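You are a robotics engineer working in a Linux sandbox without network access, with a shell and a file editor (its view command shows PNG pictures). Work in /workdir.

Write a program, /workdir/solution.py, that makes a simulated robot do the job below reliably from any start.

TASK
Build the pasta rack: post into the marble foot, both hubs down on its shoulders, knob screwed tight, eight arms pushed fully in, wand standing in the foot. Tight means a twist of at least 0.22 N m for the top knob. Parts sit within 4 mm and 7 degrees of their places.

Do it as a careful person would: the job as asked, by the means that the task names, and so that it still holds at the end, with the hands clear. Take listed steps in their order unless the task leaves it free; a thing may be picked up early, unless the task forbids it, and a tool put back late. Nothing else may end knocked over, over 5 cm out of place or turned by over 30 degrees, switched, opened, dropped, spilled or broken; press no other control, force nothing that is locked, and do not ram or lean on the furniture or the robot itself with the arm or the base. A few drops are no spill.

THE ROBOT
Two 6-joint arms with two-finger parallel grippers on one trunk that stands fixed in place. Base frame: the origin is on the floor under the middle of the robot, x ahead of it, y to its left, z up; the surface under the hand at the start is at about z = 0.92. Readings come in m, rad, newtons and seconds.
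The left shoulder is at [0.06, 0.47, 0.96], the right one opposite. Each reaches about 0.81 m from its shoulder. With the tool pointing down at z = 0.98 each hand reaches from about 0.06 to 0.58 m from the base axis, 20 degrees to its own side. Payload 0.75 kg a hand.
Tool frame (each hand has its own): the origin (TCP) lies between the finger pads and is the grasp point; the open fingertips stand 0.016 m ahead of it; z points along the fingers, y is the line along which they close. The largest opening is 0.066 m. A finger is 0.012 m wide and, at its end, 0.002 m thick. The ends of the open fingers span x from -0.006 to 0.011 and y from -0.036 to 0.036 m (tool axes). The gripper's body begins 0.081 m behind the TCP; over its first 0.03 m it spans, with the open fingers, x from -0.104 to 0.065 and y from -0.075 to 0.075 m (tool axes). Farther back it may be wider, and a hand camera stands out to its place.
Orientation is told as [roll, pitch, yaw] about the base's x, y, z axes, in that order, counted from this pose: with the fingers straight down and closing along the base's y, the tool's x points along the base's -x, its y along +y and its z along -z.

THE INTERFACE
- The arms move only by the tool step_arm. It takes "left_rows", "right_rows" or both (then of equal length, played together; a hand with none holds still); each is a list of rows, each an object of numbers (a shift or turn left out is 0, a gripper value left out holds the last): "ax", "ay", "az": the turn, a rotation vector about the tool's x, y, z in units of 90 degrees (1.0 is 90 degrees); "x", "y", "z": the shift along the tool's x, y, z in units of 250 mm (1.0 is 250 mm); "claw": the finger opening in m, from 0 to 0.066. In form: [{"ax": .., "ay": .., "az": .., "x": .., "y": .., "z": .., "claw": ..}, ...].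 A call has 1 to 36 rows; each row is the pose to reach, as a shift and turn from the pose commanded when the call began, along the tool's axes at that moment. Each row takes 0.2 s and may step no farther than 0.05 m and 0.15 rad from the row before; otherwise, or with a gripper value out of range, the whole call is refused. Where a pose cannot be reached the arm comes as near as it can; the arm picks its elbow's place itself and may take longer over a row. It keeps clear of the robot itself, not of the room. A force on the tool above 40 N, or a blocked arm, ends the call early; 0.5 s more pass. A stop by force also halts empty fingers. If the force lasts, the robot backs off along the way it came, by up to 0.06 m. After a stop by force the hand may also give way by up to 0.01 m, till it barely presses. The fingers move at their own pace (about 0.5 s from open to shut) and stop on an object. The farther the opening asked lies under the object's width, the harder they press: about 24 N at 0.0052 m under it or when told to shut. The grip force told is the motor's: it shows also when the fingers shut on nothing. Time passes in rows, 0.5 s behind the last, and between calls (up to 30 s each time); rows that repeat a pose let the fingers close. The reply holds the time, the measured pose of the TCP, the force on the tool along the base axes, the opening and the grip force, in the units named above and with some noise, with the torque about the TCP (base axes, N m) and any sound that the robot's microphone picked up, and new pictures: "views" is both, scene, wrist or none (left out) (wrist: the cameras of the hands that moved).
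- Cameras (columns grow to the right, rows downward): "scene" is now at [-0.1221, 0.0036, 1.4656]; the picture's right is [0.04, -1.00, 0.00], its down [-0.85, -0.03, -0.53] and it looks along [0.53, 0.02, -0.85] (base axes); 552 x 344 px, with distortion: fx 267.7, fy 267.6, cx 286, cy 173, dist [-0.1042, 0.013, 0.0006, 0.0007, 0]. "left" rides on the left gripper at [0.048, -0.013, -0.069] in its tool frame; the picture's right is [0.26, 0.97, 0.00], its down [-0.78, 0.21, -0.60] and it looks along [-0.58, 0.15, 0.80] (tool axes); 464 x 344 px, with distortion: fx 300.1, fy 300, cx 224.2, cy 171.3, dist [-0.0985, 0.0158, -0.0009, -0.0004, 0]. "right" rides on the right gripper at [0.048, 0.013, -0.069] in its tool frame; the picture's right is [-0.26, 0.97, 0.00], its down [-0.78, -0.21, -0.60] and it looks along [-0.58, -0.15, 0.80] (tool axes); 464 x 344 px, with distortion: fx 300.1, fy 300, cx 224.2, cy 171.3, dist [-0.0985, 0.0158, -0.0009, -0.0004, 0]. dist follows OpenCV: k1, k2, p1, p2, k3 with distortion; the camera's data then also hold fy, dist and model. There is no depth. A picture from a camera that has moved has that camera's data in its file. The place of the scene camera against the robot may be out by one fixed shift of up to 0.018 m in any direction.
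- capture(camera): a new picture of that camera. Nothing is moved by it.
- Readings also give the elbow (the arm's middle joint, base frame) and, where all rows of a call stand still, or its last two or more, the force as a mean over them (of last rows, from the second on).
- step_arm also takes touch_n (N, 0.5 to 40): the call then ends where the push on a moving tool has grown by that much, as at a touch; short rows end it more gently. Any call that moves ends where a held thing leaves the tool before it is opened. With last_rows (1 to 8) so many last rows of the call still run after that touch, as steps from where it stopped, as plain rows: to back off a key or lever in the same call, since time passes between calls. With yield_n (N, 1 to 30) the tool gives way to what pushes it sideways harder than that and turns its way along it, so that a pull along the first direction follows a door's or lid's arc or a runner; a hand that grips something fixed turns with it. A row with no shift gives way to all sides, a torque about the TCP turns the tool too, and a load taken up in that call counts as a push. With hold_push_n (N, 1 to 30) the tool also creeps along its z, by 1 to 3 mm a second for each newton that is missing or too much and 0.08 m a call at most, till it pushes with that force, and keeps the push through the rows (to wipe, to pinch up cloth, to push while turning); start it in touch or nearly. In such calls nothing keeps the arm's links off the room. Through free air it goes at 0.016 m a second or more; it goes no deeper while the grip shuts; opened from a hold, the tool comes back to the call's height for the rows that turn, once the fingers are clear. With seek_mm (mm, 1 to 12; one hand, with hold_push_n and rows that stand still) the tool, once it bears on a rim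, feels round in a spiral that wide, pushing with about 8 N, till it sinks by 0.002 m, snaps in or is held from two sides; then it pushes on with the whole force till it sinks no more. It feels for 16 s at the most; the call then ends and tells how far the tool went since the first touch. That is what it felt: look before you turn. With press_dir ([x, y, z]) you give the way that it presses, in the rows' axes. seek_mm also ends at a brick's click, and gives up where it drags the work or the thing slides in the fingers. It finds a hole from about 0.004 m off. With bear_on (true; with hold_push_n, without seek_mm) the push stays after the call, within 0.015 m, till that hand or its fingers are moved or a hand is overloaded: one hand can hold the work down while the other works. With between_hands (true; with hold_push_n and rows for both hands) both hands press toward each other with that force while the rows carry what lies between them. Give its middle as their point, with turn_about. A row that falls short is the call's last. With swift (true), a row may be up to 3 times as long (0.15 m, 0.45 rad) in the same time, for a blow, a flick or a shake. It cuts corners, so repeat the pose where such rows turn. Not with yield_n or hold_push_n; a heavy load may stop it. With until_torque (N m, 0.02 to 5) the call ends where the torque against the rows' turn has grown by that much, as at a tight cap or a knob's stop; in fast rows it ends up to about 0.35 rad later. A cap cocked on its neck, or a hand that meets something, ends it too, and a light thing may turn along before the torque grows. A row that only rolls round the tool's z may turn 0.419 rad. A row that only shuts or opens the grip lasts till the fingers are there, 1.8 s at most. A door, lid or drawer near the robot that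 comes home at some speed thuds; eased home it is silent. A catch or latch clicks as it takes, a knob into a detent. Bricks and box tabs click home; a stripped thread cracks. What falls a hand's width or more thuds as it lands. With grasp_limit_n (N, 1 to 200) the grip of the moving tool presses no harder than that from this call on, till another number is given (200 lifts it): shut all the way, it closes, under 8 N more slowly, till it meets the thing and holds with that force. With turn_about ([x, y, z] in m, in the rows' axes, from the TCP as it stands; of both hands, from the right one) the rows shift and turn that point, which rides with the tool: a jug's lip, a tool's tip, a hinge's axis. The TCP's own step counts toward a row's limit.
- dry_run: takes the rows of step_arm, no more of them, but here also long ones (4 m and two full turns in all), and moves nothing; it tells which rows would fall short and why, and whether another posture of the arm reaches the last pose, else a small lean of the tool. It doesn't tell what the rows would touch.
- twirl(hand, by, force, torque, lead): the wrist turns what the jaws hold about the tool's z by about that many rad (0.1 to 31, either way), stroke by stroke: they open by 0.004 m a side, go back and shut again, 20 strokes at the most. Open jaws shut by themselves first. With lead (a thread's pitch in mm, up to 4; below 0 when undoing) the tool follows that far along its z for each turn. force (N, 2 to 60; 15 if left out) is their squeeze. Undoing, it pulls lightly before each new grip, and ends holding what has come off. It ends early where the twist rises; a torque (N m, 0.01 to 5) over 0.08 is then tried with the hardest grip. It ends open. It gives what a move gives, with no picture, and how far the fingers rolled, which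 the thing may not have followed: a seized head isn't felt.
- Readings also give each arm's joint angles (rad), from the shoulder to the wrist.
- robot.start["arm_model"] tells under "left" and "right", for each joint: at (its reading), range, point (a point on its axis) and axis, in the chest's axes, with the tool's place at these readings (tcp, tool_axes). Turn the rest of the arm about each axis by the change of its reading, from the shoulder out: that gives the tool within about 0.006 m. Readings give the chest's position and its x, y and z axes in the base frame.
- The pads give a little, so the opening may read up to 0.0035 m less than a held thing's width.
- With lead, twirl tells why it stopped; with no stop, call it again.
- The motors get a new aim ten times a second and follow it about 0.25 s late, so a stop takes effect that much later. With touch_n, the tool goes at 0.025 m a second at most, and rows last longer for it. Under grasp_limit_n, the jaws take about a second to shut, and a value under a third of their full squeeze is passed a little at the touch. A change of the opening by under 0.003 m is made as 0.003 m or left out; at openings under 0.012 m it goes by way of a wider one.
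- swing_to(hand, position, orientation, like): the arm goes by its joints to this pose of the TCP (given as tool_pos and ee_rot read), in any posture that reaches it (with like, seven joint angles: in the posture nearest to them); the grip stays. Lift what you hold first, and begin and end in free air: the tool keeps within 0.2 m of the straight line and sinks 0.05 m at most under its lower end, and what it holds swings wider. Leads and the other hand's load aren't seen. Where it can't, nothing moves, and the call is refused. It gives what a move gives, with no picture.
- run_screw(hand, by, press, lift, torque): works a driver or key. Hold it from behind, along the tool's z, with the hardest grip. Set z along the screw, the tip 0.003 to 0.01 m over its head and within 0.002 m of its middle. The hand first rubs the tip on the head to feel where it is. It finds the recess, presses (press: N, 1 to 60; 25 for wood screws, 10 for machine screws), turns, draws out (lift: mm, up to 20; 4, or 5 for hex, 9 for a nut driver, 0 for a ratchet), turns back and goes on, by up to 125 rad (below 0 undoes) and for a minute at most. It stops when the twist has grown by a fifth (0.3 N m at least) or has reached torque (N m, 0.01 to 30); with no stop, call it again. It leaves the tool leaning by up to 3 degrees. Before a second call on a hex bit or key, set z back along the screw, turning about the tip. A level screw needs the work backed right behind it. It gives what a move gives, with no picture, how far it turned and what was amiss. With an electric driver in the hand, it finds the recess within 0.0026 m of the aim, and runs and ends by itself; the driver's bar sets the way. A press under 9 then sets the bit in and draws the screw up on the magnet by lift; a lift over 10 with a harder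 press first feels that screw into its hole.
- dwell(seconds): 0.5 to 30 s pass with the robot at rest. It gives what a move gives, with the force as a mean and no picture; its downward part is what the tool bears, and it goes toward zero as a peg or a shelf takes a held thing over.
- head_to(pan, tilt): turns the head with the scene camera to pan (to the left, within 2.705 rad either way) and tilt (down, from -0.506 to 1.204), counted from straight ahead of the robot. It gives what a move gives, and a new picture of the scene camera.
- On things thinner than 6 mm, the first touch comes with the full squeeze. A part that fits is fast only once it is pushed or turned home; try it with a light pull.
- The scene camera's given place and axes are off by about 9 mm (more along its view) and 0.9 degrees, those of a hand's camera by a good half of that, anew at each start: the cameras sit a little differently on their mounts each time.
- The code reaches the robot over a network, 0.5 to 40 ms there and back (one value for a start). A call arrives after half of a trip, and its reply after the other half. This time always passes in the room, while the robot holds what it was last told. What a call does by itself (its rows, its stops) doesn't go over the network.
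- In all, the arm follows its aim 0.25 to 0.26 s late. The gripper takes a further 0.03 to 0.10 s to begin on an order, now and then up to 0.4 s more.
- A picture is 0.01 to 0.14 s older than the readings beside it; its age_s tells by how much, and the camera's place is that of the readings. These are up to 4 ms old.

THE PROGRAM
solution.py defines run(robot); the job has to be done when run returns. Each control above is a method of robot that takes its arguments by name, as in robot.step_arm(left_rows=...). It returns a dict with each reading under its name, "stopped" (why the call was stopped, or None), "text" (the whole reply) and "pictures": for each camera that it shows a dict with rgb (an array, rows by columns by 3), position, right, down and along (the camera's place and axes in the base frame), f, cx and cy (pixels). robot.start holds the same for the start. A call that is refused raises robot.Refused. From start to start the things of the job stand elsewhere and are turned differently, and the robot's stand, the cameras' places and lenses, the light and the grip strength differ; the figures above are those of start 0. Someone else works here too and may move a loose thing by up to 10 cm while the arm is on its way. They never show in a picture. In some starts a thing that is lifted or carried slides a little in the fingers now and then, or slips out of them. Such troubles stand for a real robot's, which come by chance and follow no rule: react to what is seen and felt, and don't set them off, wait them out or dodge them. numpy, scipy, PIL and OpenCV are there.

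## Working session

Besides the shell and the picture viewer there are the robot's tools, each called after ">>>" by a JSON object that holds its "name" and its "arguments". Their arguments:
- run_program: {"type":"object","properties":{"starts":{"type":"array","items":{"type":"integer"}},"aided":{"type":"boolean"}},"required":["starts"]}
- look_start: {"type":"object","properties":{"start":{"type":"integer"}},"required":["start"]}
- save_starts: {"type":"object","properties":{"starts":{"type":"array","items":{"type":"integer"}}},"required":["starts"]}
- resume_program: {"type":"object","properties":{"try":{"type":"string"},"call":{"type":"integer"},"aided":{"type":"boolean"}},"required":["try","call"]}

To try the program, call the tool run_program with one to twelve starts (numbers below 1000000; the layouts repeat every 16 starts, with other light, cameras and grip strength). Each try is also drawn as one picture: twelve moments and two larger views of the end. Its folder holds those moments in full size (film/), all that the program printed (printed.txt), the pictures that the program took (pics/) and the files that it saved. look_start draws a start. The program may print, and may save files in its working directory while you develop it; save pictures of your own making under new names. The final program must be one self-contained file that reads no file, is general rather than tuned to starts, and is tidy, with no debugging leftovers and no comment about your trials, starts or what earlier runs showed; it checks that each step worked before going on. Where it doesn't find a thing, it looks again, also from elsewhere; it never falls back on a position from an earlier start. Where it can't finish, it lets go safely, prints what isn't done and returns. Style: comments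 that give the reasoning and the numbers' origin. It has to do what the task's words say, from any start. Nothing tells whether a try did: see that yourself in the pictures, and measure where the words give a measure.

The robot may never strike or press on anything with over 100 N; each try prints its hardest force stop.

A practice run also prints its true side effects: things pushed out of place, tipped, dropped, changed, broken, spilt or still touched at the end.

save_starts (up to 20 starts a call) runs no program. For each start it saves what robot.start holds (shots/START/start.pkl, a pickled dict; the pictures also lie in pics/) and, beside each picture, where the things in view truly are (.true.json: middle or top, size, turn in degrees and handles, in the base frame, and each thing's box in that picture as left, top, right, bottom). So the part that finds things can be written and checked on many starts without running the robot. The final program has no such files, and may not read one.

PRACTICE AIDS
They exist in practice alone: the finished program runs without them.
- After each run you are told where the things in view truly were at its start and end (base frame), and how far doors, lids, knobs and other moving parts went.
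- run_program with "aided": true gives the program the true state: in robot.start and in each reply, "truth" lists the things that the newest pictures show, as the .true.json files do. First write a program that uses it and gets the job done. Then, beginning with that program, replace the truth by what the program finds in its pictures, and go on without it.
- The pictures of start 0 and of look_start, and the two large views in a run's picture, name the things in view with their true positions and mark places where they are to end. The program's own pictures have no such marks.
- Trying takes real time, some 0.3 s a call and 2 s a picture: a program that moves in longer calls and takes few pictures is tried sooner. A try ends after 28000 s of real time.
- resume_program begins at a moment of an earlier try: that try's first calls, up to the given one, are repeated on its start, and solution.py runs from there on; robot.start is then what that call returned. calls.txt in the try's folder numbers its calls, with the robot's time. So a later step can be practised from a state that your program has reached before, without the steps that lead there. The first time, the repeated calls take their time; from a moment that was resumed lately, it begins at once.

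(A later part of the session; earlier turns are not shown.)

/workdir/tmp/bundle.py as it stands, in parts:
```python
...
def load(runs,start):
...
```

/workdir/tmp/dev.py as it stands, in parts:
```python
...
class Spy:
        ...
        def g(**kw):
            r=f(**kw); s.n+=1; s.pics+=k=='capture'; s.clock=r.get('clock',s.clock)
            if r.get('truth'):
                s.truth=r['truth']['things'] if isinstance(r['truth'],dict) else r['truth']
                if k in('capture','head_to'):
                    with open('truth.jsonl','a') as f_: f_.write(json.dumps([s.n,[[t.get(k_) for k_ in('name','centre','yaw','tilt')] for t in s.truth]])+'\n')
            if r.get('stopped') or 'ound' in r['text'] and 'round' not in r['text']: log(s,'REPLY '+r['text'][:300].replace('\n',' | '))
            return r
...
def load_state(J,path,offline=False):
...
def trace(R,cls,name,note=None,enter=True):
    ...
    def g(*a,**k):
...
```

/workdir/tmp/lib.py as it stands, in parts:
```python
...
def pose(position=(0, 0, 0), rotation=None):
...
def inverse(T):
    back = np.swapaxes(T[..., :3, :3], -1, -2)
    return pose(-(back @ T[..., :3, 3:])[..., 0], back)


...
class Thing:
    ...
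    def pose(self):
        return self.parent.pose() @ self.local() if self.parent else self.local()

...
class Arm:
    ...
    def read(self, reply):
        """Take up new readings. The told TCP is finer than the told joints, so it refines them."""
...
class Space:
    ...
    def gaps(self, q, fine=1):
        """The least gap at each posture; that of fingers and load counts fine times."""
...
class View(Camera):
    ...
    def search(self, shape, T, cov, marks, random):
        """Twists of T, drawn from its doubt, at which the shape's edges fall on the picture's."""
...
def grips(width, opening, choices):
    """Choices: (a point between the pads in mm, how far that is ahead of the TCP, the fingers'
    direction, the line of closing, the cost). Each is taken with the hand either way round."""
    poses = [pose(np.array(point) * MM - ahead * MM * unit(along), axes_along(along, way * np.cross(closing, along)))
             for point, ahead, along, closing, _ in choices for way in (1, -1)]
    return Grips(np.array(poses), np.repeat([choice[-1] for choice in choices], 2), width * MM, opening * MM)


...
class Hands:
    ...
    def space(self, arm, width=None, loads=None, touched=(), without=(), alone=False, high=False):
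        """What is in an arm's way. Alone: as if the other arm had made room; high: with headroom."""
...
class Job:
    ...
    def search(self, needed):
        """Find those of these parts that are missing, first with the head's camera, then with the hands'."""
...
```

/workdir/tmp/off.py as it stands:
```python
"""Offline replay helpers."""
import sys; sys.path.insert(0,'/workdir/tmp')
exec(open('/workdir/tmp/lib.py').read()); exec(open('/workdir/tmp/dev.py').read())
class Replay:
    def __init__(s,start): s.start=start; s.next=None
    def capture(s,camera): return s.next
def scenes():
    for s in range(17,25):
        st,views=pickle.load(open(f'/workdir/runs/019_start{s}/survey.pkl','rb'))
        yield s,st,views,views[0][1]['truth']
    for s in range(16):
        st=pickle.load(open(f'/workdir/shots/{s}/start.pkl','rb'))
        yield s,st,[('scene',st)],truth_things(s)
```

```bash
cd /workdir && sed -n 578,700p runs/023_start35/trace.txt | grep -v '!!' | cut -c1-190 | sed -E 's/ +[0-9]+c +/ /' | head -100; cat tmp/tl.py; python3 tmp/tl.py tmp/a.png 3 0.6 023_start35:1074 023_start35:1081 023_start35:1084 023_start35:1092 023_start35:1100 023_start35:1114 023_start13:803 023_start33:640 023_start35:960
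```

```text
1057  1833s height_in_picture  -> 0.7m err [-0.3 -0.7 -4.3 -0.1 -0.   0.1] F[-6. -6. -1.]
1058  1834s push_home -> None err [-0.5 -0.2 -4.2 -0.1 -0.2  0. ] F[8. 5. 0.]
1064  1850s look right [rod 7 pale hub] 3 -> [rod 7 pale hub] 
1064  1850s fingers:0.91/66/5 rod 7:0.85/32/4 pale hub:0.70/42/4 pale hub*3:0.72/43/1 | rod 7 off [0 1 1] | pale hub off [2 1 0]
1066  1859s look right [rod 7 pale hub] 3 -> [rod 7 pale hub] 
1066  1859s fingers:0.91/66/4 rod 7:0.91/36/5 pale hub:0.73/53/2 pale hub*3:0.77/51/1 | rod 7 off [1 0 1] | pale hub off [2 1 0]
1066  1859s watch right rod 7 pale hub [ 0.32 -0.02  1.16] 0.7m -> [rod 7 pale hub] 1.20
1066  1859s sits rod 7 -> True [ 2.9 -0.5  1.2  0.1  2.9  0. ]
1068  1862s fit rod 8 @dark hub:-131
1068  1862s take rod 8 <right w10 g49 s2.6>
1072  1869s look right [rod 8] 9 -> [rod 8] 
1072  1869s fingers:0.96/66/3 rod 8:0.90/44/2 | rod 8 off [6 0 0]
1077  1875s grasp right rod 8 <right w10 g49 s2.6> -> None w9.5 f32
1078  1877s hand_over rod 8 [0.78 0.03 2.02 2.08 0.61 1.68] <left w10 g7 s2.2>
1081  1887s look right [rod 8] 9 -> [] 
1081  1887s fingers:0.70/66/1 | rod 8 off [-15 -38   2]
1084  1897s look left [rod 8] 9 -> [] 
1084  1897s fingers:0.77/66/1 rod 8:0.18/18/0 rod 8*3:0.25/12/2 rod 8*9:0.33/13/4 | rod 8 off [-15 -37   2]
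1084  1897s PRINT Setback: the rod 8 is not where it was.
1085  1899s fit rod 8 @dark hub:-131
1085  1899s hand_over rod 8 [0.72 0.15 2.06 1.95 0.97 2.65] <left w10 g19 s2.2>
1089  1915s look right [rod 8] 9 -> [] 
1089  1915s fingers:0.76/66/1 | rod 8 off [ -6 -41   8]
1092  1926s look left [rod 8] 9 -> [] 
1092  1926s fingers:0.87/66/2 rod 8:0.40/27/4 rod 8*3:0.37/27/5 rod 8*9:0.38/20/1 | rod 8 off [ -4 -40   8]
1092  1926s PRINT Setback: the rod 8 is not where it was.
1093  1927s fit rod 8 @dark hub:-131
1093  1927s hand_over rod 8 [ 1.1   0.42  1.88 -0.2  -0.77  0.16] <left w10 g19 s2.4>
1098  1958s look right [rod 8] 9 -> [] 
1098  1958s fingers:0.78/66/1 | rod 8 off [ -9 -26  -1]
1100  1963s look left [rod 8] 9 -> [] 
1100  1963s fingers:0.84/66/1 rod 8:0.36/27/2 rod 8*3:0.32/28/1 rod 8*9:0.34/27/0 | rod 8 off [ -8 -25  -1]
1100  1963s PRINT Setback: the rod 8 is not where it was.
1101  1965s fit rod 8 @dark hub:-131
1101  1965s hand_over rod 8 [ 0.69 -0.54  2.55 -0.83 -0.45 -2.77] <left w10 g29 s2.8>
1104  1976s look right [rod 8] 9 -> [] 
1104  1976s fingers:0.81/66/1 | rod 8 off [-17 -52 -11]
1106  1982s look left [rod 8] 9 -> [] 
1106  1982s fingers:0.82/66/2 rod 8:0.25/16/0 rod 8*3:0.23/19/1 rod 8*9:0.56/21/10 | rod 8 off [-18 -52 -11]
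1106  1982s PRINT Setback: the rod 8 is not where it was.
1107  1983s fit rod 8 @dark hub:-131
1107  1983s hand_over rod 8 [ 0.67  0.17  2.1  -1.21 -1.18  0.26] <left w10 g19 s2.9>
1111  2008s look right [rod 8] 9 -> [] 
1111  2008s fingers:0.73/66/1 | rod 8 off [  3 -56  14]
1114  2018s look left [rod 8] 9 -> [] 
1114  2018s fingers:0.79/66/1 rod 8:0.43/21/1 rod 8*3:0.43/21/1 rod 8*9:0.41/21/0 | rod 8 off [ 10 -46  10]
1114  2018s PRINT Setback: the rod 8 is not where it was.
1115  2019s put_down rod 8
1116  2024s REPLY clock: 2023.5 | left_tool_pos: [0.2448, -0.0073, 1.0803] | left_ee_rot: [-1.92, 1.049, 0.26] | left_wrist_force: [0.3, -1.1, -0.8] | left_moment: [-0.21, -0.11, 0.1
1116  2024s PRINT Setback: the right arm was stopped: stopped in row 16 (right hand): the held thing left the tool; the commanded pose is now the measured one.
1124  2042s find scene rod 8 True -> True [0.57 0.34 0.93] z[-0.02  1.   -0.  ] | rod 8 off [ 180  274 -234]
1126  2048s find left rod 8 True -> False 
1128  2053s find left rod 8 True -> False 
1130  2058s find left rod 8 True -> False 
1133  2067s find right rod 8 True -> True [ 0.37 -0.13  0.95] z[ 0.38 -0.92 -0.02] | rod 8 off [-1  7  3]
1133  2067s fit rod 8 @dark hub:-131
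1133  2067s take rod 8 <right w10 g50 s1.5>
1138  2082s look right [rod 8] 9 -> [rod 8] 
1138  2082s fingers:0.93/66/0 rod 8:0.28/32/0 rod 8*3:0.79/28/15 rod 8*9:0.70/32/5 K4(rod 8) | rod 8 off [-2 12 -4]
1143  2089s grasp right rod 8 <right w10 g50 s1.5> -> None w7.2 f32
1144  2090s hand_over rod 8 [ 0.28 -0.04  2.32 -1.38 -1.49 -2.12] <left w10 g51 s2.0>
1145  2098s REPLY clock: 2097.6 | left_tool_pos: [0.4215, 0.2112, 1.0829] | left_ee_rot: [0.152, 0.985, 1.461] | left_wrist_force: [-2.3, 0.2, -1.7] | left_moment: [0.05, -0.13, 
1145  2098s PRINT Setback: the right arm was stopped: stopped in row 27 (right hand): the held thing left the tool; the commanded pose is now the measured one.
1152  2111s find scene rod 8 True -> True [0.57 0.34 0.93] z[ 0.02 -1.    0.  ] | rod 8 off [ 180  274 -234]
1154  2120s find left rod 8 True -> False 
1156  2124s find left rod 8 True -> False 
1159  2135s find left rod 8 True -> False 
1161  2140s find right rod 8 True -> True [ 0.38 -0.13  0.93] z[ 0.95  0.31 -0.  ] | rod 8 off [  6   4 -13]
1161  2140s fit rod 8 @dark hub:-131
1161  2140s PRINT Setback: neither hand can take the rod 8.
1163  2145s fit rod 8 @dark hub:-131
1163  2145s PRINT Setback: neither hand can take the rod 8.
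1165  2147s fit rod 8 @dark hub:-131
1165  2147s PRINT Setback: neither hand can take the rod 8.
1165  2147s finish 
1168  2155s PRINT Setback: the left arm was stopped: out of reach.
1168  2155s PRINT Not done: the rod 8.
1168  2155s PRINT Not done: the wand.
1168  2155s PRINT calls 1168 pictures 186 sim 2155s cpu 171s wall 3046s
import sys,cv2,numpy as np
# tl.py out cols scale run:call ...
out,cols,sc=sys.argv[1],int(sys.argv[2]),float(sys.argv[3]); ims=[]
for a in sys.argv[4:]:
    r,c=a.split(':'); im=cv2.imread(f'/workdir/runs/{r}/look_{int(c):04d}.jpg'); ims.append(cv2.resize(im,None,fx=sc,fy=sc,interpolation=cv2.INTER_AREA))
ims+=[ims[0]*0]*(-len(ims)%cols); cv2.imwrite(out,np.vstack([np.hstack(ims[i:i+cols]) for i in range(0,len(ims),cols)]))[ WARN:0@0.029] global loadsave.cpp:275 findDecoder imread_('/workdir/runs/023_start35/look_1074.jpg'): can't open/read file: check file path/integrity
Traceback (most recent call last):
  File "/workdir/tmp/tl.py", line 5, in <module>
    r,c=a.split(':'); im=cv2.imread(f'/workdir/runs/{r}/look_{int(c):04d}.jpg'); ims.append(cv2.resize(im,None,fx=sc,fy=sc,interpolation=cv2.INTER_AREA))
                                                                                            ~~~~~~~~~~^^^^^^^^^^^^^^^^^^^^^^^^^^^^^^^^^^^^^^^^^^^^^^^^^^
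cv2.error: OpenCV(4.12.0) /io/opencv/modules/imgproc/src/resize.cpp:4208: error: (-215:Assertion failed) !ssize.empty() in function 'resize'
```

```bash
cd /workdir && python3 tmp/tl.py tmp/a.png 3 0.66 023_start35:1081 023_start35:1084 023_start35:1092 023_start35:1114 023_start35:1124 023_start35:1161 023_start13:803 023_start33:640 023_start35:960
```

```text
Traceback (most recent call last):
  File "/workdir/tmp/tl.py", line 6, in <module>
    ims+=[ims[0]*0]*(-len(ims)%cols); cv2.imwrite(out,np.vstack([np.hstack(ims[i:i+cols]) for i in range(0,len(ims),cols)]))
                                                      ~~~~~~~~~^^^^^^^^^^^^^^^^^^^^^^^^^^^^^^^^^^^^^^^^^^^^^^^^^^^^^^^^^^^^
ValueError: all the input array dimensions except for the concatenation axis must match exactly, but along dimension 1, the array at index 0 has size 1377 and the array at index 1 has size 1464
```

View /workdir/tmp/a.png

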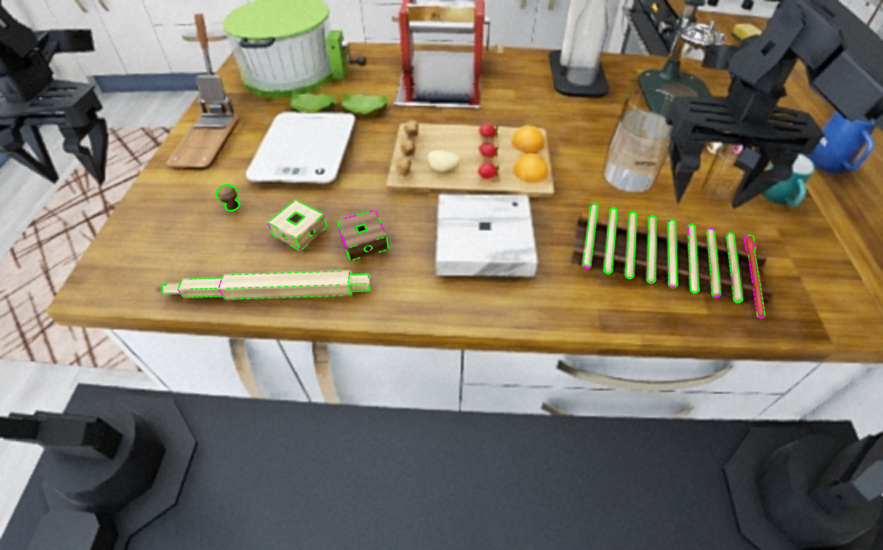

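```bash
cd /workdir && cat > tmp/tl.py <<'EOF'
import sys,cv2,numpy as np
# tl.py out cols scale run:call ...
out,cols,sc=sys.argv[1],int(sys.argv[2]),float(sys.argv[3]); ims=[]
for a in sys.argv[4:]:
    r,c=a.split(':'); im=cv2.imread(f'/workdir/runs/{r}/look_{int(c):04d}.jpg')
    if im is None: print('missing',a); continue
    ims.append(cv2.resize(im,(int(696*sc),int(696*sc*im.shape[0]/im.shape[1])),interpolation=cv2.INTER_AREA))
h=max(i.shape[0] for i in ims); ims=[np.pad(i,((0,h-i.shape[0]),(0,0),(0,0))) for i in ims]
ims+=[ims[0]*0]*(-len(ims)%cols); cv2.imwrite(out,np.vstack([np.hstack(ims[i:i+cols]) for i in range(0,len(ims),cols)]))
EOF
python3 tmp/tl.py tmp/a.png 3 0.66 023_start35:1081 023_start35:1084 023_start35:1092 023_start35:1114 023_start35:1124 023_start35:1161 023_start13:803 023_start33:640 023_start35:960
```

```text
(no output)
```

View /workdir/tmp/a.png

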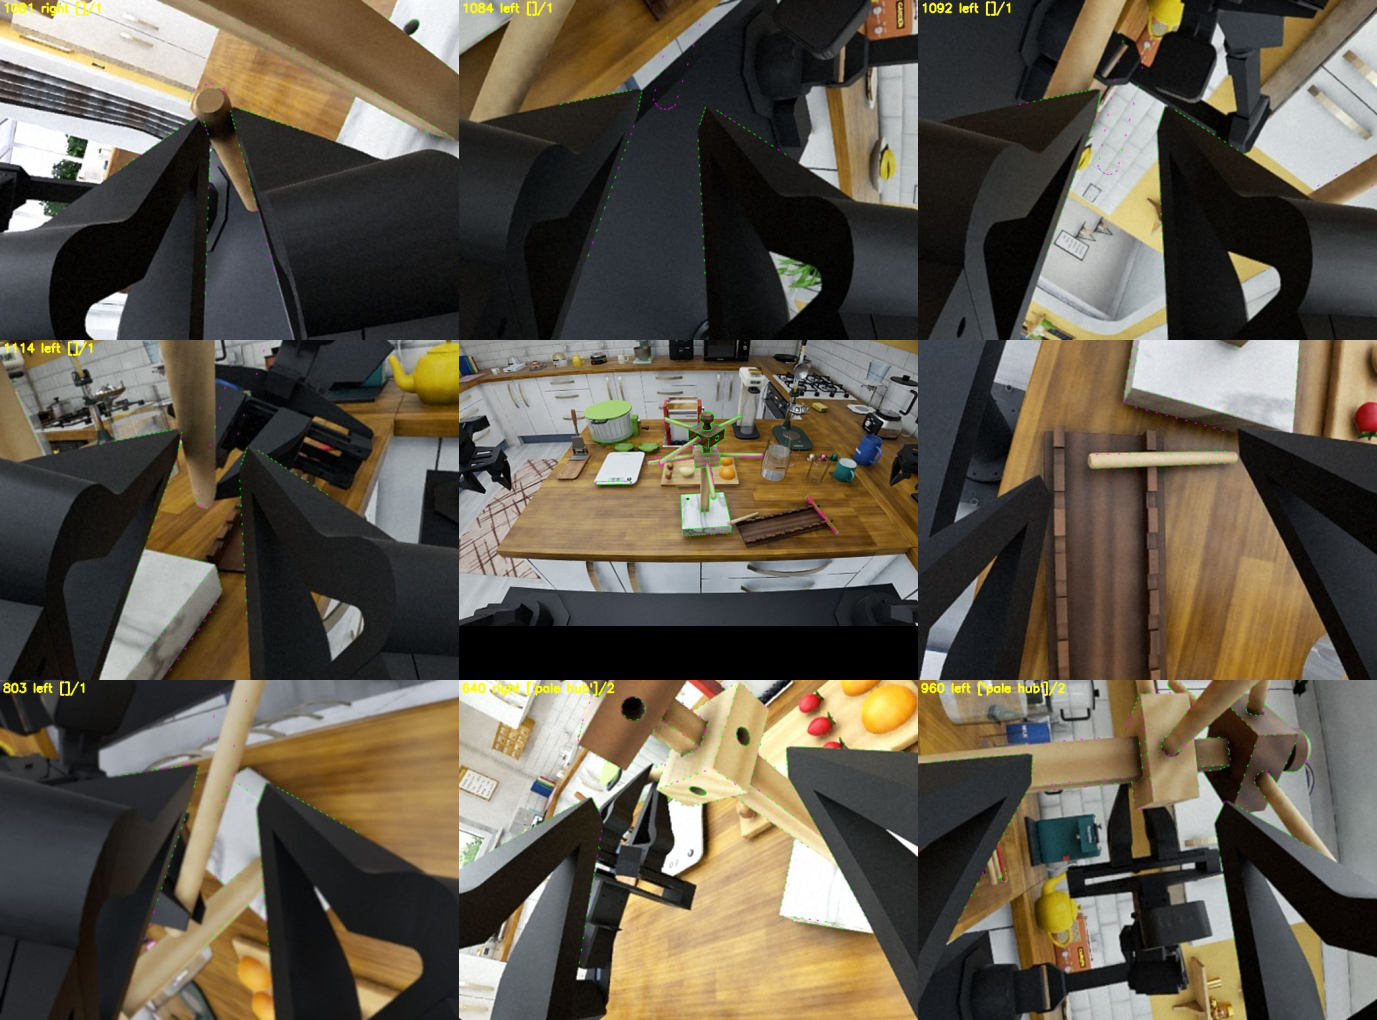

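```bash
cd /workdir && ls runs/023_start35 | grep -v -E "look_|state_" ; sed -n '1076,1083p' runs/023_start35/calls.txt | cut -c1-400; ls runs/023_start35/pics | sed -n '1,6p'; cat src/d_space.py; cat tmp/v1.py | head -40
```

```text
calls.txt
film
film.png
pics
printed.txt
solution.py
trace.txt
truth.jsonl
1076 1873.4 s step_arm
1077 1875.1 s step_arm
1078 1876.9 s step_arm
1079 1885.2 s step_arm
1080 1886.9 s step_arm
1081 1886.9 s capture
1082 1894.9 s step_arm
1083 1896.9 s step_arm
000_left.json
000_left.png
000_right.json
000_right.png
000_scene.json
000_scene.png
# ---------------------------------------------------------------------------------------------
# Free space. Everything is a set of boxes, and ways are planned in joint space.
# ---------------------------------------------------------------------------------------------

class Stuck(Exception):
    """A step didn't work; the caller may look again and try anew."""


FAR = 0.04      # gaps are only worked out up to this
# Besides the worktop and the robot's own stand: the kitchen's things stand behind the parts, a
# row of low ones first, then jugs and machines. Their zones are kept free as a whole.
WORKTOP = Shape().box((200, -1200, 0), (1500, 1200, 920))
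ROOM = Shape().box((-400, -700, 0), (200, 700, 890)).box((-400, -130, 0), (0, 130, 1700))
ROOM.box((690, -900, 0), (1500, 900, 1400)).box((540, -900, 0), (700, -230, 1090))
BACK_ROW = Shape().box((550, -230, 0), (700, 900, 990))
PLINTH = Shape().box((-170, -90, -80), (90, 90, 45))


def boxes_of(shape, T):
    return T[..., None, :, :] @ shape.boxes, shape.halves


def joined(sets):
    return np.concatenate([s[0] for s in sets], -3), np.concatenate([s[1] for s in sets])


def gaps_between(moving, others):
    """For each of n placings of a set of boxes, its least gap to the other boxes.

    The gap is the widest separation along the 15 axes that can part two boxes."""
    (A, half_a), (B, half_b) = moving, others
    B = np.broadcast_to(B, (len(A),) + B.shape[-3:])
    reach_a, reach_b = (np.einsum('nkij,kj->nki', abs(T[..., :3, :3]), h) for T, h in ((A, half_a), (B, half_b)))
    apart = abs(A[:, :, None, :3, 3] - B[:, None, :, :3, 3]) - reach_a[:, :, None] - reach_b[:, None]
    n, i, j = np.nonzero((apart < FAR).all(-1))
    D = inverse(A[n, i]) @ B[n, j]
    own, their = np.broadcast_to(np.eye(3), (len(n), 3, 3)), np.swapaxes(D[:, :3, :3], 1, 2)
    axes = unit(np.concatenate([own, their, np.cross(own[:, :, None], their[:, None]).reshape(-1, 9, 3)], 1))
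    gap = (abs(axes @ D[:, :3, 3:]) - abs(axes) @ half_a[i, :, None]
           - abs(axes @ D[:, :3, :3]) @ half_b[j, :, None])[..., 0]
    least = np.full(len(A), FAR)
    np.minimum.at(least, n, np.where(norm(axes) > 0.5, gap, -1.0).max(1))
    return least


def hand_boxes(tool, width):
    """The gripper's body and its fingers, as two sets."""
    return boxes_of(GRIPPER, tool), boxes_of(fingers_shape(width), tool)


def arm_boxes(arm, q, width):
    frames = arm.frames(q)
    return joined([boxes_of(UPPER_ARM, frames[1]), boxes_of(FOREARM, frames[2]), *hand_boxes(frames[-1], width)])


class Space:
    """What one arm may bump into, with the fingers this wide and these (shape, pose) loads."""

    def __init__(self, arm, obstacles, width, loads=(), touched=()):
        self.arm, self.width, self.loads = arm, width, loads
        self.obstacles = joined(obstacles)
        self.touched = joined(touched) if touched else None     # these only fingers and load may touch
        self.plinth = boxes_of(PLINTH, arm.shoulder)

    def gaps(self, q, fine=1):
        """The least gap at each posture; that of fingers and load counts fine times."""
        frames = self.arm.frames(np.atleast_2d(q))
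        body, fingers = hand_boxes(frames[-1], self.width)
        upper, fore = boxes_of(UPPER_ARM, frames[1]), boxes_of(FOREARM, frames[2])
        loads = [boxes_of(shape, frames[-1] @ T) for shape, T in self.loads]
        hand = joined([body, fingers] + loads)
        gaps = [gaps_between(joined([upper, fore, body]), self.obstacles),
                gaps_between(joined([fingers] + loads), self.obstacles) * fine,
                gaps_between(hand, self.plinth), gaps_between(hand, upper)]
        if loads:
            gaps.append(gaps_between(joined(loads), fore))
        if self.touched:
            gaps.append(gaps_between(joined([upper, fore, body]), self.touched))
        return np.min(gaps, 0)

    def route(self, start, goal, margin, random):
        """Joint angles to go by, from start to goal (RRT-connect, then shortcuts), or None."""
        ends = np.array([start, goal])
        at_ends = np.minimum(self.gaps(ends) - 1.5 * MM, margin)

        def free(a, b):
            q = np.linspace(a, b, int(abs(b - a) @ SWEEP / 0.012) + 2)
            # Near its ends a way may be as tight as they are.
            from_ends = abs(q[:, None] - ends) @ SWEEP
            needed = np.minimum(margin, (at_ends + 0.1 * np.maximum(from_ends - 0.03, 0)).min(1))
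            return all((self.gaps(q[part]) >= needed[part]).all()
                       for part in (slice(2, None, 5), np.arange(len(q)) % 5 != 2) if len(q[part]))

        if free(start, goal):
            return [start, goal]
        trees = [([start], [None]), ([goal], [None])]
        for attempt in range(900):
            (nodes, parents), (others, _) = trees[attempt % 2], trees[1 - attempt % 2]
            wish = np.clip(start + random.random() * (goal - start) + random.normal(size=6) * ROAM, LOWEST, HIGHEST)
            near = int((abs(nodes - wish) @ SWEEP).argmin())
            new = nodes[near] + (wish - nodes[near]) * min(1, random.uniform(0.05, 0.4) / (abs(wish - nodes[near]) @ SWEEP))
            if not free(nodes[near], new):
                continue
            nodes.append(new)
            parents.append(near)
            meet = int((abs(others - new) @ SWEEP).argmin())
            if free(new, others[meet]):
                way = []
                for (nodes, parents), k in zip(trees, (len(nodes) - 1, meet)[::1 - 2 * (attempt % 2)]):
                    way.reverse()
                    while k is not None:
                        way.append(nodes[k])
                        k = parents[k]
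                return self.shortened(way, free)
        return None

    @staticmethod
    def shortened(way, free):
        short, k = [way[0]], 0
        while k < len(way) - 1:
            k = next(j for j in range(len(way) - 1, k, -1) if j == k + 1 or free(way[k], way[j]))
            short.append(way[k])
        for _ in range(3):
            for k in range(1, len(short) - 1):
                nearer = short[k] + 0.35 * ((short[k - 1] + short[k + 1]) / 2 - short[k])
                if free(short[k - 1], nearer) and free(nearer, short[k + 1]):
                    short[k] = nearer
        return short


SWEEP = np.array([0.6, 0.6, 0.45, 0.2, 0.22, 0.12])     # m that the hand sweeps per rad of each joint
ROAM = np.array([0.4, 0.5, 0.5, 0.8, 0.8, 0.8])
exec(open('/workdir/tmp/off.py').read())
import glob
from PIL import Image
def pics_of(run):
    calls=[l.split() for l in open(run+'/calls.txt')]
    ns=[int(c[0]) for c in calls if c[-1] in('capture','head_to')]
    fs=sorted(f for f in glob.glob(run+'/pics/*.png') if '/000_' not in f); fs.sort(key=lambda f:int(os.path.basename(f).split('_')[0]))
    assert len(ns)==len(fs),(len(ns),len(fs))
    return dict(zip(ns,fs))
def picture(f):
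    p=json.load(open(f[:-4]+'.json')); p['rgb']=np.array(Image.open(f).convert('RGB')); return p
def cases(run):
    P=pics_of(run); st0=pickle.load(open('/workdir/shots/0/start.pkl','rb'))
    for sp in sorted(glob.glob(run+'/state_*.pkl')):
        n=int(sp[-8:-4])
        if n not in P or 'scene' in P[n]: continue
        R=Replay(st0); R.n=0; J=Job(R); load_state(J,sp,True)
        eye=J.arms['right' in P[n]]
        yield n,J,eye,picture(P[n])
if __name__=='__main__':
  for s in range(1,13):
    run=f'/workdir/runs/022_start{s}'; out={}
    for n,J,eye,pic in cases(run):
        E=J.eyes
        for gam in (1,1.6,2.2):
            v=E.camera(eye,pic)
            lin=255*(pic['rgb']/255.)**gam
            v.image=cv2.GaussianBlur(lin.astype(np.float32),(0,0),0.6)
            for th in J.kit.parts:
                if not th.known or not len(th.shape.points) or not E.worth_it(eye,th): continue
                T=inverse(v.pose)@th.pose(); _,uv,nn,mv=v.marks(th.shape,T,v.screens(th))
                if len(uv)<12: continue
                off,g=v.edges(uv,nn,2.5)
                gr=cv2.GaussianBlur(pic['rgb'].astype(np.float32),(0,0),0.6).mean(2)
                a,b=[cv2.remap(gr,(uv+k*3*nn)[None].astype(np.float32),None,cv2.INTER_LINEAR)[0] for k in(-1,1)]
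                ok=(abs(a-b)>40)&(abs(off)<2.2)
                out.setdefault((eye.name,gam),[]).extend((off*np.sign(a-b))[ok])
    print(s,' '.join(f'{k[0][0]}{k[1]}:{np.median(v):+.2f}±{1.48*np.median(abs(v-np.median(v))):.2f}' for k,v in sorted(out.items())))
```

```bash
cd /workdir && cat tmp/off.py | head -30; cat tmp/mock.py; cat tmp/m1.py; cat > tmp/g1.py <<'EOF'
exec(open('/workdir/tmp/v1.py').read().split("if __name__")[0])
import re
st0=pickle.load(open('/workdir/shots/0/start.pkl','rb'))
for run in sorted(glob.glob('/workdir/runs/023_start*')):
    L=open(run+'/trace.txt').read().splitlines(); out=[]
    for i,l in enumerate(L):
        m=re.search(r'grasp (\w+) (rod \d) <\w+ w10 g(\d+)',l)
        m2=m and re.search(r'hand_over rod \d \[(.*?)\]',L[i+1])
        if m2:
            n=int(l.split()[0]); sp=max(s for s in glob.glob(run+'/state_*.pkl') if int(s[-8:-4])<n)
            R=Replay(st0); R.n=0; J=Job(R); load_state(J,sp,True); H=J.hands
            arm=J.arms[m[1]=='right']; part=[p for p in J.kit.parts if p.name==m[2]][0]; q=np.array(m2[1].split(),float)
            gs=[]
            for like in part.alike[[0,16]]:
                sp_=H.space(arm,0.01,[(part.shape,inverse(like@part.grips[0].poses[int(m[3])]))],without=[part],alone=True); gs.append(sp_.gaps(q)[0])
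            out.append(f'{m[2]} {min(gs)*1e3:.0f} at {np.round(arm.pose(q)[:3,3],2)}')
    print(run[-7:],out)
EOF
python3 tmp/g1.py
```

```text
"""Offline replay helpers."""
import sys; sys.path.insert(0,'/workdir/tmp')
exec(open('/workdir/tmp/lib.py').read()); exec(open('/workdir/tmp/dev.py').read())
class Replay:
    def __init__(s,start): s.start=start; s.next=None
    def capture(s,camera): return s.next
def scenes():
    for s in range(17,25):
        st,views=pickle.load(open(f'/workdir/runs/019_start{s}/survey.pkl','rb'))
        yield s,st,views,views[0][1]['truth']
    for s in range(16):
        st=pickle.load(open(f'/workdir/shots/{s}/start.pkl','rb'))
        yield s,st,[('scene',st)],truth_things(s)
"""Kinematic mock: perfect robot, perfect eyes. Checks the planner."""
import sys; sys.path.insert(0,'/workdir/tmp')
exec(open('/workdir/tmp/lib.py').read()); exec(open('/workdir/tmp/dev.py').read())
class MockRobot:
    Refused=KeyError
    def __init__(s,start): s.start=pickle.load(open(f'/workdir/shots/{start}/start.pkl','rb'))
def mock(start,seed=0):
    J=Job(MockRobot(start%16)); H=J.hands; M=H.motion; H.rows=0
    rnd=np.random.default_rng(seed+start)
    for a in H.arms:
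        known_cal(a); H.belief.mean[a.offsets]=rnd.normal(size=6)*np.array([1,.5,.5,3,3,3.5])*DEG
    def setw(a,wd):
        a.width=wd
        a.fingers.shape=fingers_shape(wd)
    def follow(arm,path,hold=0,**kw):
        arm.q=np.array(path[-1]); arm.aim=arm.q; H.rows+=len(path)+hold+2.5
        if arm.claw>0: setw(arm,arm.claw)
    M.follow=follow
    def fingers(arm,width,rows=3,**kw):
        arm.claw=width; H.rows+=5
        if width>0: setw(arm,width)
    M.fingers=fingers
    og=H.grasp
    def grasp(arm,part,choice):
        setw(arm,choice.grips.width-1.5*MM); og(arm,part,choice)
    H.grasp=grasp
    H.eyes.look=lambda eye,wanted=(),knocks=0: list(wanted)
    H.glance=lambda: None
    H.eyes.doubt=lambda rows: 0
    for a in H.arms: a.q=HOME.copy(); a.aim=a.q
    return J
exec(open('/workdir/tmp/mock.py').read())
for st in map(int,sys.argv[1:]):
    J=mock(st); H=J.hands; K=world(H,truth_things(st%16)); H.headroom=0.042
    if st>=16: K.foot.lay(K.foot.pose()@turn('z',np.random.default_rng(st).uniform(0,7)),1)
    print('\n',st,'foot',K.foot.pose()[:2,3],round(heading(K.foot.pose()[:3,0])/DEG))
    n=[0]; oh=H.hand_over
    def ho(*a): n[0]+=1; oh(*a)
    H.hand_over=ho
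    while J.todo():
        part,seat=J.todo()[0]; t=time.time(); n[0]=0
        try:
            c=H.fetch(part,seat); F=Fitting(H,part,seat,c); F.stage(); F.line_up(0); nv=len(H.viewpoints(F.eye,carry(F.base(),seat.mouth),(0.14,0.26))); part.lodge(seat,0,1e-4); H.let_go(F.arm); H.kept_free=[]; J.loosen_up(); J.sits(part); part.home=True
            print(f'{part.name[:4] if "rod" not in part.name else short(seat)[1]+short(seat).split(":")[1]}:{c.arm.name[0]}{n[0]} {c.score:.1f}{" v%d"%nv if nv<15 else ""}',end=' | ',flush=True)
            if part is K.knob: S=Screwing(H); print('arc',S.arm.name[0],len(S.angles),end=' | ')
        except Stuck as e:
            print(f'{part.name} {short(seat)}: FAIL {e}',end=' | '); part.lodge(seat,0,1e-4); part.home=True; H.kept_free=[]
            for a in H.arms: a.q=HOME.copy(); a.aim=a.q; H.motion.fingers(a,WIDE_OPEN)
    oa=H.approach; out=[]
    def ap(p,c): out.append(f'{c.arm.name[0]}{c.grip//2//19}:{c.score:.1f}'); oa(p,c)
    H.approach=ap
    for rod in K.rods:
        try: J.sits(rod); n0=len(out); J.straighten(rod); out+=['none']*(len(out)==n0)
        except Stuck as e: out.append(f'FAIL {e}')
    J.go_home(); print('comb',*out,'time',round(H.rows*0.2))Traceback (most recent call last):
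  File "/workdir/tmp/g1.py", line 11, in <module>
    R=Replay(st0); R.n=0; J=Job(R); load_state(J,sp,True); H=J.hands
                            ~~~^^^
  File "<string>", line 2034, in __init__
AttributeError: 'Replay' object has no attribute 'Refused'
```

```bash
cd /workdir && sed -i 's/^class Replay:/class Replay:\n    Refused=KeyError/' tmp/off.py && python3 tmp/g1.py
```

```text
start10 ['rod 1 30 at [0.34 0.15 1.09]', 'rod 3 40 at [ 0.34 -0.03  1.16]', 'rod 8 33 at [ 0.29 -0.16  1.08]']
start12 ['rod 1 40 at [0.34 0.01 1.17]', 'rod 2 40 at [0.36 0.01 1.07]']
start13 ['rod 1 21 at [0.29 0.06 1.1 ]', 'rod 3 23 at [0.33 0.13 1.14]', 'rod 8 40 at [ 0.33 -0.14  1.06]']
start14 ['rod 1 39 at [0.32 0.1  1.17]', 'rod 2 33 at [0.32 0.02 1.13]']
start15 ['rod 1 40 at [ 0.38 -0.19  1.03]', 'rod 2 22 at [0.33 0.03 1.1 ]']
start16 ['rod 1 40 at [ 0.33 -0.15  1.16]']
_start2 ['rod 1 40 at [0.31 0.05 1.06]', 'rod 2 36 at [ 0.28 -0.11  1.11]']
start33 ['rod 1 37 at [0.28 0.16 1.2 ]', 'rod 2 22 at [ 0.29 -0.02  1.05]']
start35 ['rod 1 40 at [0.29 0.07 1.13]', 'rod 3 14 at [0.3  0.06 1.05]', 'rod 8 22 at [ 0.35 -0.04  1.09]', 'rod 8 28 at [ 0.29 -0.2   1.09]']
start37 ['rod 1 40 at [ 0.3  -0.1   1.14]', 'rod 2 14 at [ 0.3  -0.09  1.18]']
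start39 ['rod 1 26 at [0.29 0.19 1.17]', 'rod 8 15 at [0.31 0.21 1.11]']
_start9 ['rod 1 26 at [0.34 0.16 1.13]', 'rod 2 40 at [ 0.34 -0.18  1.17]']
```

```bash
cd /workdir && for x in "33:wand" "9:wand"; do s=${x%%:*}; echo == $s; sed -n '/fit wand/,/inspect/p' runs/023_start$s/trace.txt | grep -v -E '!!| look ' | cut -c1-170 | sed -E 's/ +[0-9]+s +[0-9]+c +/ /' | head -48; done
```

```text
== 33
1122 fit wand @foot:-130
1122 take wand <right w10 g6 s2.5>
1127 fingers:0.94/66/1 wand:0.87/46/1 | wand off [-3  1  0]
1130 grasp right wand <right w10 g6 s2.5> -> None w7.5 f24
1131 hand_over wand [ 0.33 -0.14  2.04  1.15  1.19  2.63] <left w10 g48 s1.7>
1134 fingers:0.65/66/0 | wand off [-2  1  0]
1136 fingers:0.89/66/2 wand:0.85/18/3 | wand off [-3  2  0]
1140 grasp left wand <left w10 g48 s1.7> -> None w8.6 f25
1142 fetch wand @foot:-130 -> <left w8 g0 s1.8> 
1142 stage 
1150 fingers:0.95/66/0 wand:0.81/38/0 foot:0.92/55/4 | wand off [-2  1  1] | foot off [-3  2  0]
1153 fingers:0.91/66/0 wand:0.83/40/0 foot:0.80/82/11 foot*3:0.81/82/6 | wand off [-2  1  0] | foot off [-3  2  0]
1153 watch right wand foot [0.49 0.02 0.97] 0.9m -> [foot wand] 0.78
1153 stage -> None err [-1.1  0.2 45.1  1.3  0.  -0.1] F[-2.  3.  0.]
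1153 enter 28.0m
1157 creep 33.0m 10.0m -> True err [-0.4 -0.5 33.5 -0.2  0.2 -0.1] F[ 7. -8. -0.]
1160 fingers:0.93/66/0 wand:0.75/33/2 foot:0.89/33/1 | wand off [-2  1  0] | foot off [-3  2  0]
1162 fingers:0.95/66/0 wand:0.74/40/2 wand*3:0.74/40/1 foot:0.77/88/2 | wand off [-2  2  1] | foot off [-3  2  0]
1162 watch right wand foot [0.49 0.02 0.96] 0.7m -> [foot wand] 0.74
1169 line_up 31.0m -> None err [-0.2 -0.1 31.6 -0.4 -0.1 -0.3] F[ 9. -8. -3.]
1174 creep 20.0m 2.5m -> True err [-0.4  0.4 19.7  0.1  0.2  0. ] F[ 2. -2.  4.]
1175 fingers:0.93/66/0 foot:0.77/89/3 wand:0.78/37/3 | foot off [-3  2  0] | wand off [-2  1  2]
1175 height_in_picture  -> 20.4m err [-0.4  0.4 19.7  0.1  0.2  0. ] F[ 2. -2.  4.]
1175 enter -> None err [-0.4  0.4 19.7  0.1  0.2  0. ] F[ 2. -2.  4.]
1175 push_home 
1179 creep 0 5.0m -> True err [-0.3  0.3  0.1 -0.1  0.1 -0.1] F[ 2. -2.  4.]
1181 fingers:0.95/66/0 foot:0.79/90/3 wand:0.76/33/1 | foot off [-3  2  0] | wand off [-2  1  0]
1181 height_in_picture  -> 0.3m err [-0.5 -0.6 -0.2 -0.4  0.3  0. ] F[0. 1. 7.]
1182 push_home -> None err [-0.4 -0.7 -0.2 -0.4  0.3  0. ] F[-7.  8.  2.]
1187 fingers:0.91/66/0 wand:0.73/36/5 wand*3:0.82/35/6 foot:0.88/47/6 | wand off [-2  0  3] | foot off [-3  2  0]
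1190 fingers:0.86/66/1 wand:0.70/35/9 wand*3:0.72/35/3 foot:0.87/22/3 | wand off [-2  0  3] | foot off [-3  2  0]
1190 watch left wand foot [0.49 0.02 1.01] 0.7m -> [foot wand] 1.19
1190 sits wand -> False [-0.4 -2.6  2.6  2.  -0.  -0. ]
1190 push_again wand
1190 take wand <left w10 g34 s1.8>
1194 fingers:0.82/66/1 wand:0.76/29/3 | wand off [-2  1  3]
1197 grasp left wand <left w10 g34 s1.8> -> None w7.5 f25
1200 fingers:0.90/66/0 wand:0.80/26/3 foot:0.83/49/1 | wand off [-2  1  3] | foot off [-2  2  0]
1203 fingers:0.75/66/0 wand:0.85/27/3 foot:0.67/88/5 foot*3:0.69/88/3 | wand off [-1  1  2] | foot off [-3  2  0]
1205 fingers:0.88/66/0 wand:0.85/29/5 foot:0.70/91/1 foot*3:0.70/91/1 | wand off [-1  1  1] | foot off [-3  2  0]
1207 fingers:0.85/66/0 wand:0.96/21/1 foot:0.65/91/2 foot*3:0.65/91/1 | wand off [-1  1  1] | foot off [-3  2  0]
1210 fingers:0.88/66/0 wand:0.80/20/2 foot:0.80/50/1 | wand off [-1  1  1] | foot off [-2  2  0]
1210 watch right wand foot [0.49 0.02 0.93] 0.7m -> [foot wand] 0.68
1210 push_home 
1213 creep 0 5.0m -> False err [-0.6 -1.6  5.7 -0.7  0.4 -0.3] F[ 2. -1. 10.]
1215 fingers:0.84/66/0 foot:0.80/47/2 wand:0.82/13/1 | foot off [-2  2  0] | wand off [-2  1  2]
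1215 height_in_picture  -> 6.5m err [ 0.1 -2.2  6.5 -1.1  1.   0.4] F[ 1.  1. 15.]
1217 fingers:0.89/66/0 foot:0.79/48/0 wand:0.83/12/1 K1(pale hub) | foot off [-2  3  0] | wand off [-1  1  2]
== 9
1194 fit wand @foot:177
1194 take wand <right w10 g34 s2.6>
1198 fingers:0.92/66/0 wand:0.88/33/8 | wand off [ 7 -1 -1]
1204 grasp right wand <right w10 g34 s2.6> -> None w8.4 f33
1205 fetch wand @foot:177 -> <right w8 g0 s2.1> 
1205 stage 
1212 fingers:0.94/66/0 wand:0.76/37/0 foot:0.77/80/3 | wand off [ 8 -1  1] | foot off [8 0 0]
1214 fingers:0.72/66/0 wand:0.70/42/1 wand*3:0.69/42/0 foot:0.70/57/5 foot*3:0.71/58/1 | wand off [8 0 0] | foot off [8 0 0]
1216 fingers:0.76/66/0 wand:0.64/47/6 wand*3:0.66/44/1 foot:0.72/54/3 foot*3:0.75/55/6 K1(foot) | wand off [8 0 1] | foot off [ 7 -2  0]
1216 watch left wand foot [0.36 0.03 0.97] 0.9m -> [foot wand] 0.90
1216 stage -> None err [-4.1 -2.7 45.8  0.  -0.4 -0.2] F[-1. -2.  1.]
1216 enter 28.0m
1222 creep 33.0m 10.0m -> True err [-0.1 -1.3 34.  -0.2 -0.  -0. ] F[-1. -5. -4.]
1224 line_up 32.0m -> None err [-0.2 -0.2 32.5 -0.1  0.1 -0. ] F[ 2.  9. -1.]
1226 fingers:0.96/66/0 wand:0.40/16/2 wand*3:0.49/16/0 foot:0.66/46/4 foot*3:0.65/46/0 | wand off [ 8 -1  1] | foot off [ 7 -1  0]
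1228 fingers:0.86/66/0 wand:0.50/23/0 wand*3:0.67/25/8 wand*9:0.62/23/0 K4(wand) foot:0.80/51/0 | wand off [ 8  1 -4] | foot off [ 7 -1  0]
1230 fingers:0.86/66/0 wand:0.64/41/5 wand*3:0.65/40/5 foot:0.74/76/10 foot*3:0.76/75/1 | wand off [ 8  1 -1] | foot off [ 8 -1  0]
1232 fingers:0.95/66/0 wand:0.59/23/2 wand*3:0.63/23/0 foot:0.79/46/1 | wand off [ 8  0 -1] | foot off [ 8 -1  0]
1234 fingers:0.91/66/1 wand:0.51/38/5 wand*3:0.61/38/1 K1(wand) foot:0.95/34/2 | wand off [ 9  1 -2] | foot off [ 7 -1  0]
1234 watch left wand foot [0.35 0.02 0.96] 0.7m -> [foot wand] 1.67
1237 line_up 31.0m -> None err [-0.1 -0.1 30.4 -0.  -0.1 -0.1] F[ 2. 13. -1.]
1241 creep 20.0m 2.5m -> False err [-0.3  0.6 27.2  0.   0.7 -0.1] F[-0.  2. 10.]
1249 line_up 35.2m -> None err [-0.3 -0.8 36.3 -0.3  0.1  0.2] F[ 0. -3.  2.]
1252 creep 33.0m 10.0m -> True err [ 0.6  0.4 33.3  0.2 -0.1  0.2] F[ -2. -12.  -1.]
1255 fingers:0.89/66/1 wand:0.74/37/4 wand*3:0.74/37/2 foot:0.75/82/2 | wand off [ 8  0 -1] | foot off [8 0 0]
1257 fingers:0.85/66/0 wand:0.39/40/7 wand*3:0.68/41/3 K1(wand) foot:0.79/42/1 | wand off [8 1 0] | foot off [8 0 0]
1259 fingers:0.79/66/0 wand:0.73/30/24 wand*3:0.76/30/2 K1(wand) foot:0.78/58/1 | wand off [8 0 0] | foot off [8 0 0]
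1262 fingers:0.78/66/0 wand:0.52/31/7 wand*3:0.57/33/3 K4(wand) foot:0.95/17/0 | wand off [ 8  0 -4] | foot off [8 0 0]
1265 fingers:0.81/66/0 wand:0.49/34/10 wand*3:0.72/46/5 K4(wand) foot:0.71/76/1 foot*3:0.74/73/1 | wand off [8 1 3] | foot off [8 0 0]
1265 watch left wand foot [0.35 0.03 0.96] 0.7m -> [foot wand] 2.55
1270 line_up 31.0m -> None err [ 0.2  0.4 31.1 -0.   0.2 -0. ] F[-2. -9.  2.]
1272 creep 20.0m 2.5m -> False err [-0.6 -0.  31.1  0.3  0.4 -0. ] F[-1. -0.  8.]
1274 line_up 39.1m -> None err [-0.1 -0.3 38.1 -0.3 -0.2 -0.1] F[ 3. 15. -2.]
1275 creep 33.0m 10.0m -> True err [ 0.5 -0.2 31.1  0.  -0.3  0. ] F[1. 2. 4.]
1278 fingers:0.84/66/0 wand:0.63/23/4 wand*3:0.66/23/2 foot:0.85/43/0 | wand off [9 1 3] | foot off [ 8 -1  0]
1280 fingers:0.87/66/0 wand:0.35/23/5 wand*3:0.49/22/1 foot:0.69/68/2 foot*3:0.70/68/1 | wand off [9 2 3] | foot off [ 8 -1  0]
1282 fingers:0.80/66/0 wand:0.31/34/6 wand*3:0.64/34/3 wand*9:0.66/34/2 K2(wand) foot:0.83/53/0 | wand off [7 2 3] | foot off [ 8 -1  0]
1284 fingers:0.92/66/0 wand:0.27/44/2 wand*3:0.64/47/1 K1(wand) foot:0.81/66/6 | wand off [8 2 2] | foot off [8 0 0]
1286 fingers:0.79/66/0 wand:0.37/35/5 wand*3:0.66/36/2 K1(wand) foot:0.80/63/1 | wand off [8 2 2] | foot off [8 0 0]
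1286 watch left wand foot [0.35 0.03 0.96] 0.7m -> [foot wand] 1.84
1294 line_up 31.0m -> None err [-0.1  0.3 31.1 -0.1 -0.  -0. ] F[ -1. -10.   1.]
1297 creep 20.0m 2.5m -> False err [-0.6 -0.1 29.9  0.5  0.6  0.2] F[-1.  0.  9.]
1305 line_up 37.9m -> None err [ 0.8 -0.6 34.7  0.1 -0.1 -0. ] F[0. 0. 4.]
1306 creep 33.0m 10.0m -> True err [ 0.3  0.6 32.9  0.2 -0.2 -0.1] F[0. 3. 3.]
1308 fingers:0.74/66/0 wand:0.64/46/1 wand*3:0.64/46/0 foot:0.77/65/1 | wand off [8 2 2] | foot off [8 0 0]
1310 fingers:0.86/66/0 wand:0.45/24/18 wand*3:0.66/24/2 K2(wand) foot:0.68/40/1 foot*3:0.71/40/0 | wand off [8 2 4] | foot off [8 0 0]
1312 fingers:0.73/66/0 wand:0.69/45/25 wand*3:0.73/46/1 K1(wand) foot:0.79/73/3 | wand off [8 2 3] | foot off [8 0 0]
1314 fingers:0.78/66/0 wand:0.64/34/16 wand*3:0.70/32/1 K1(wand) foot:0.81/45/4 | wand off [8 1 2] | foot off [8 0 0]
```

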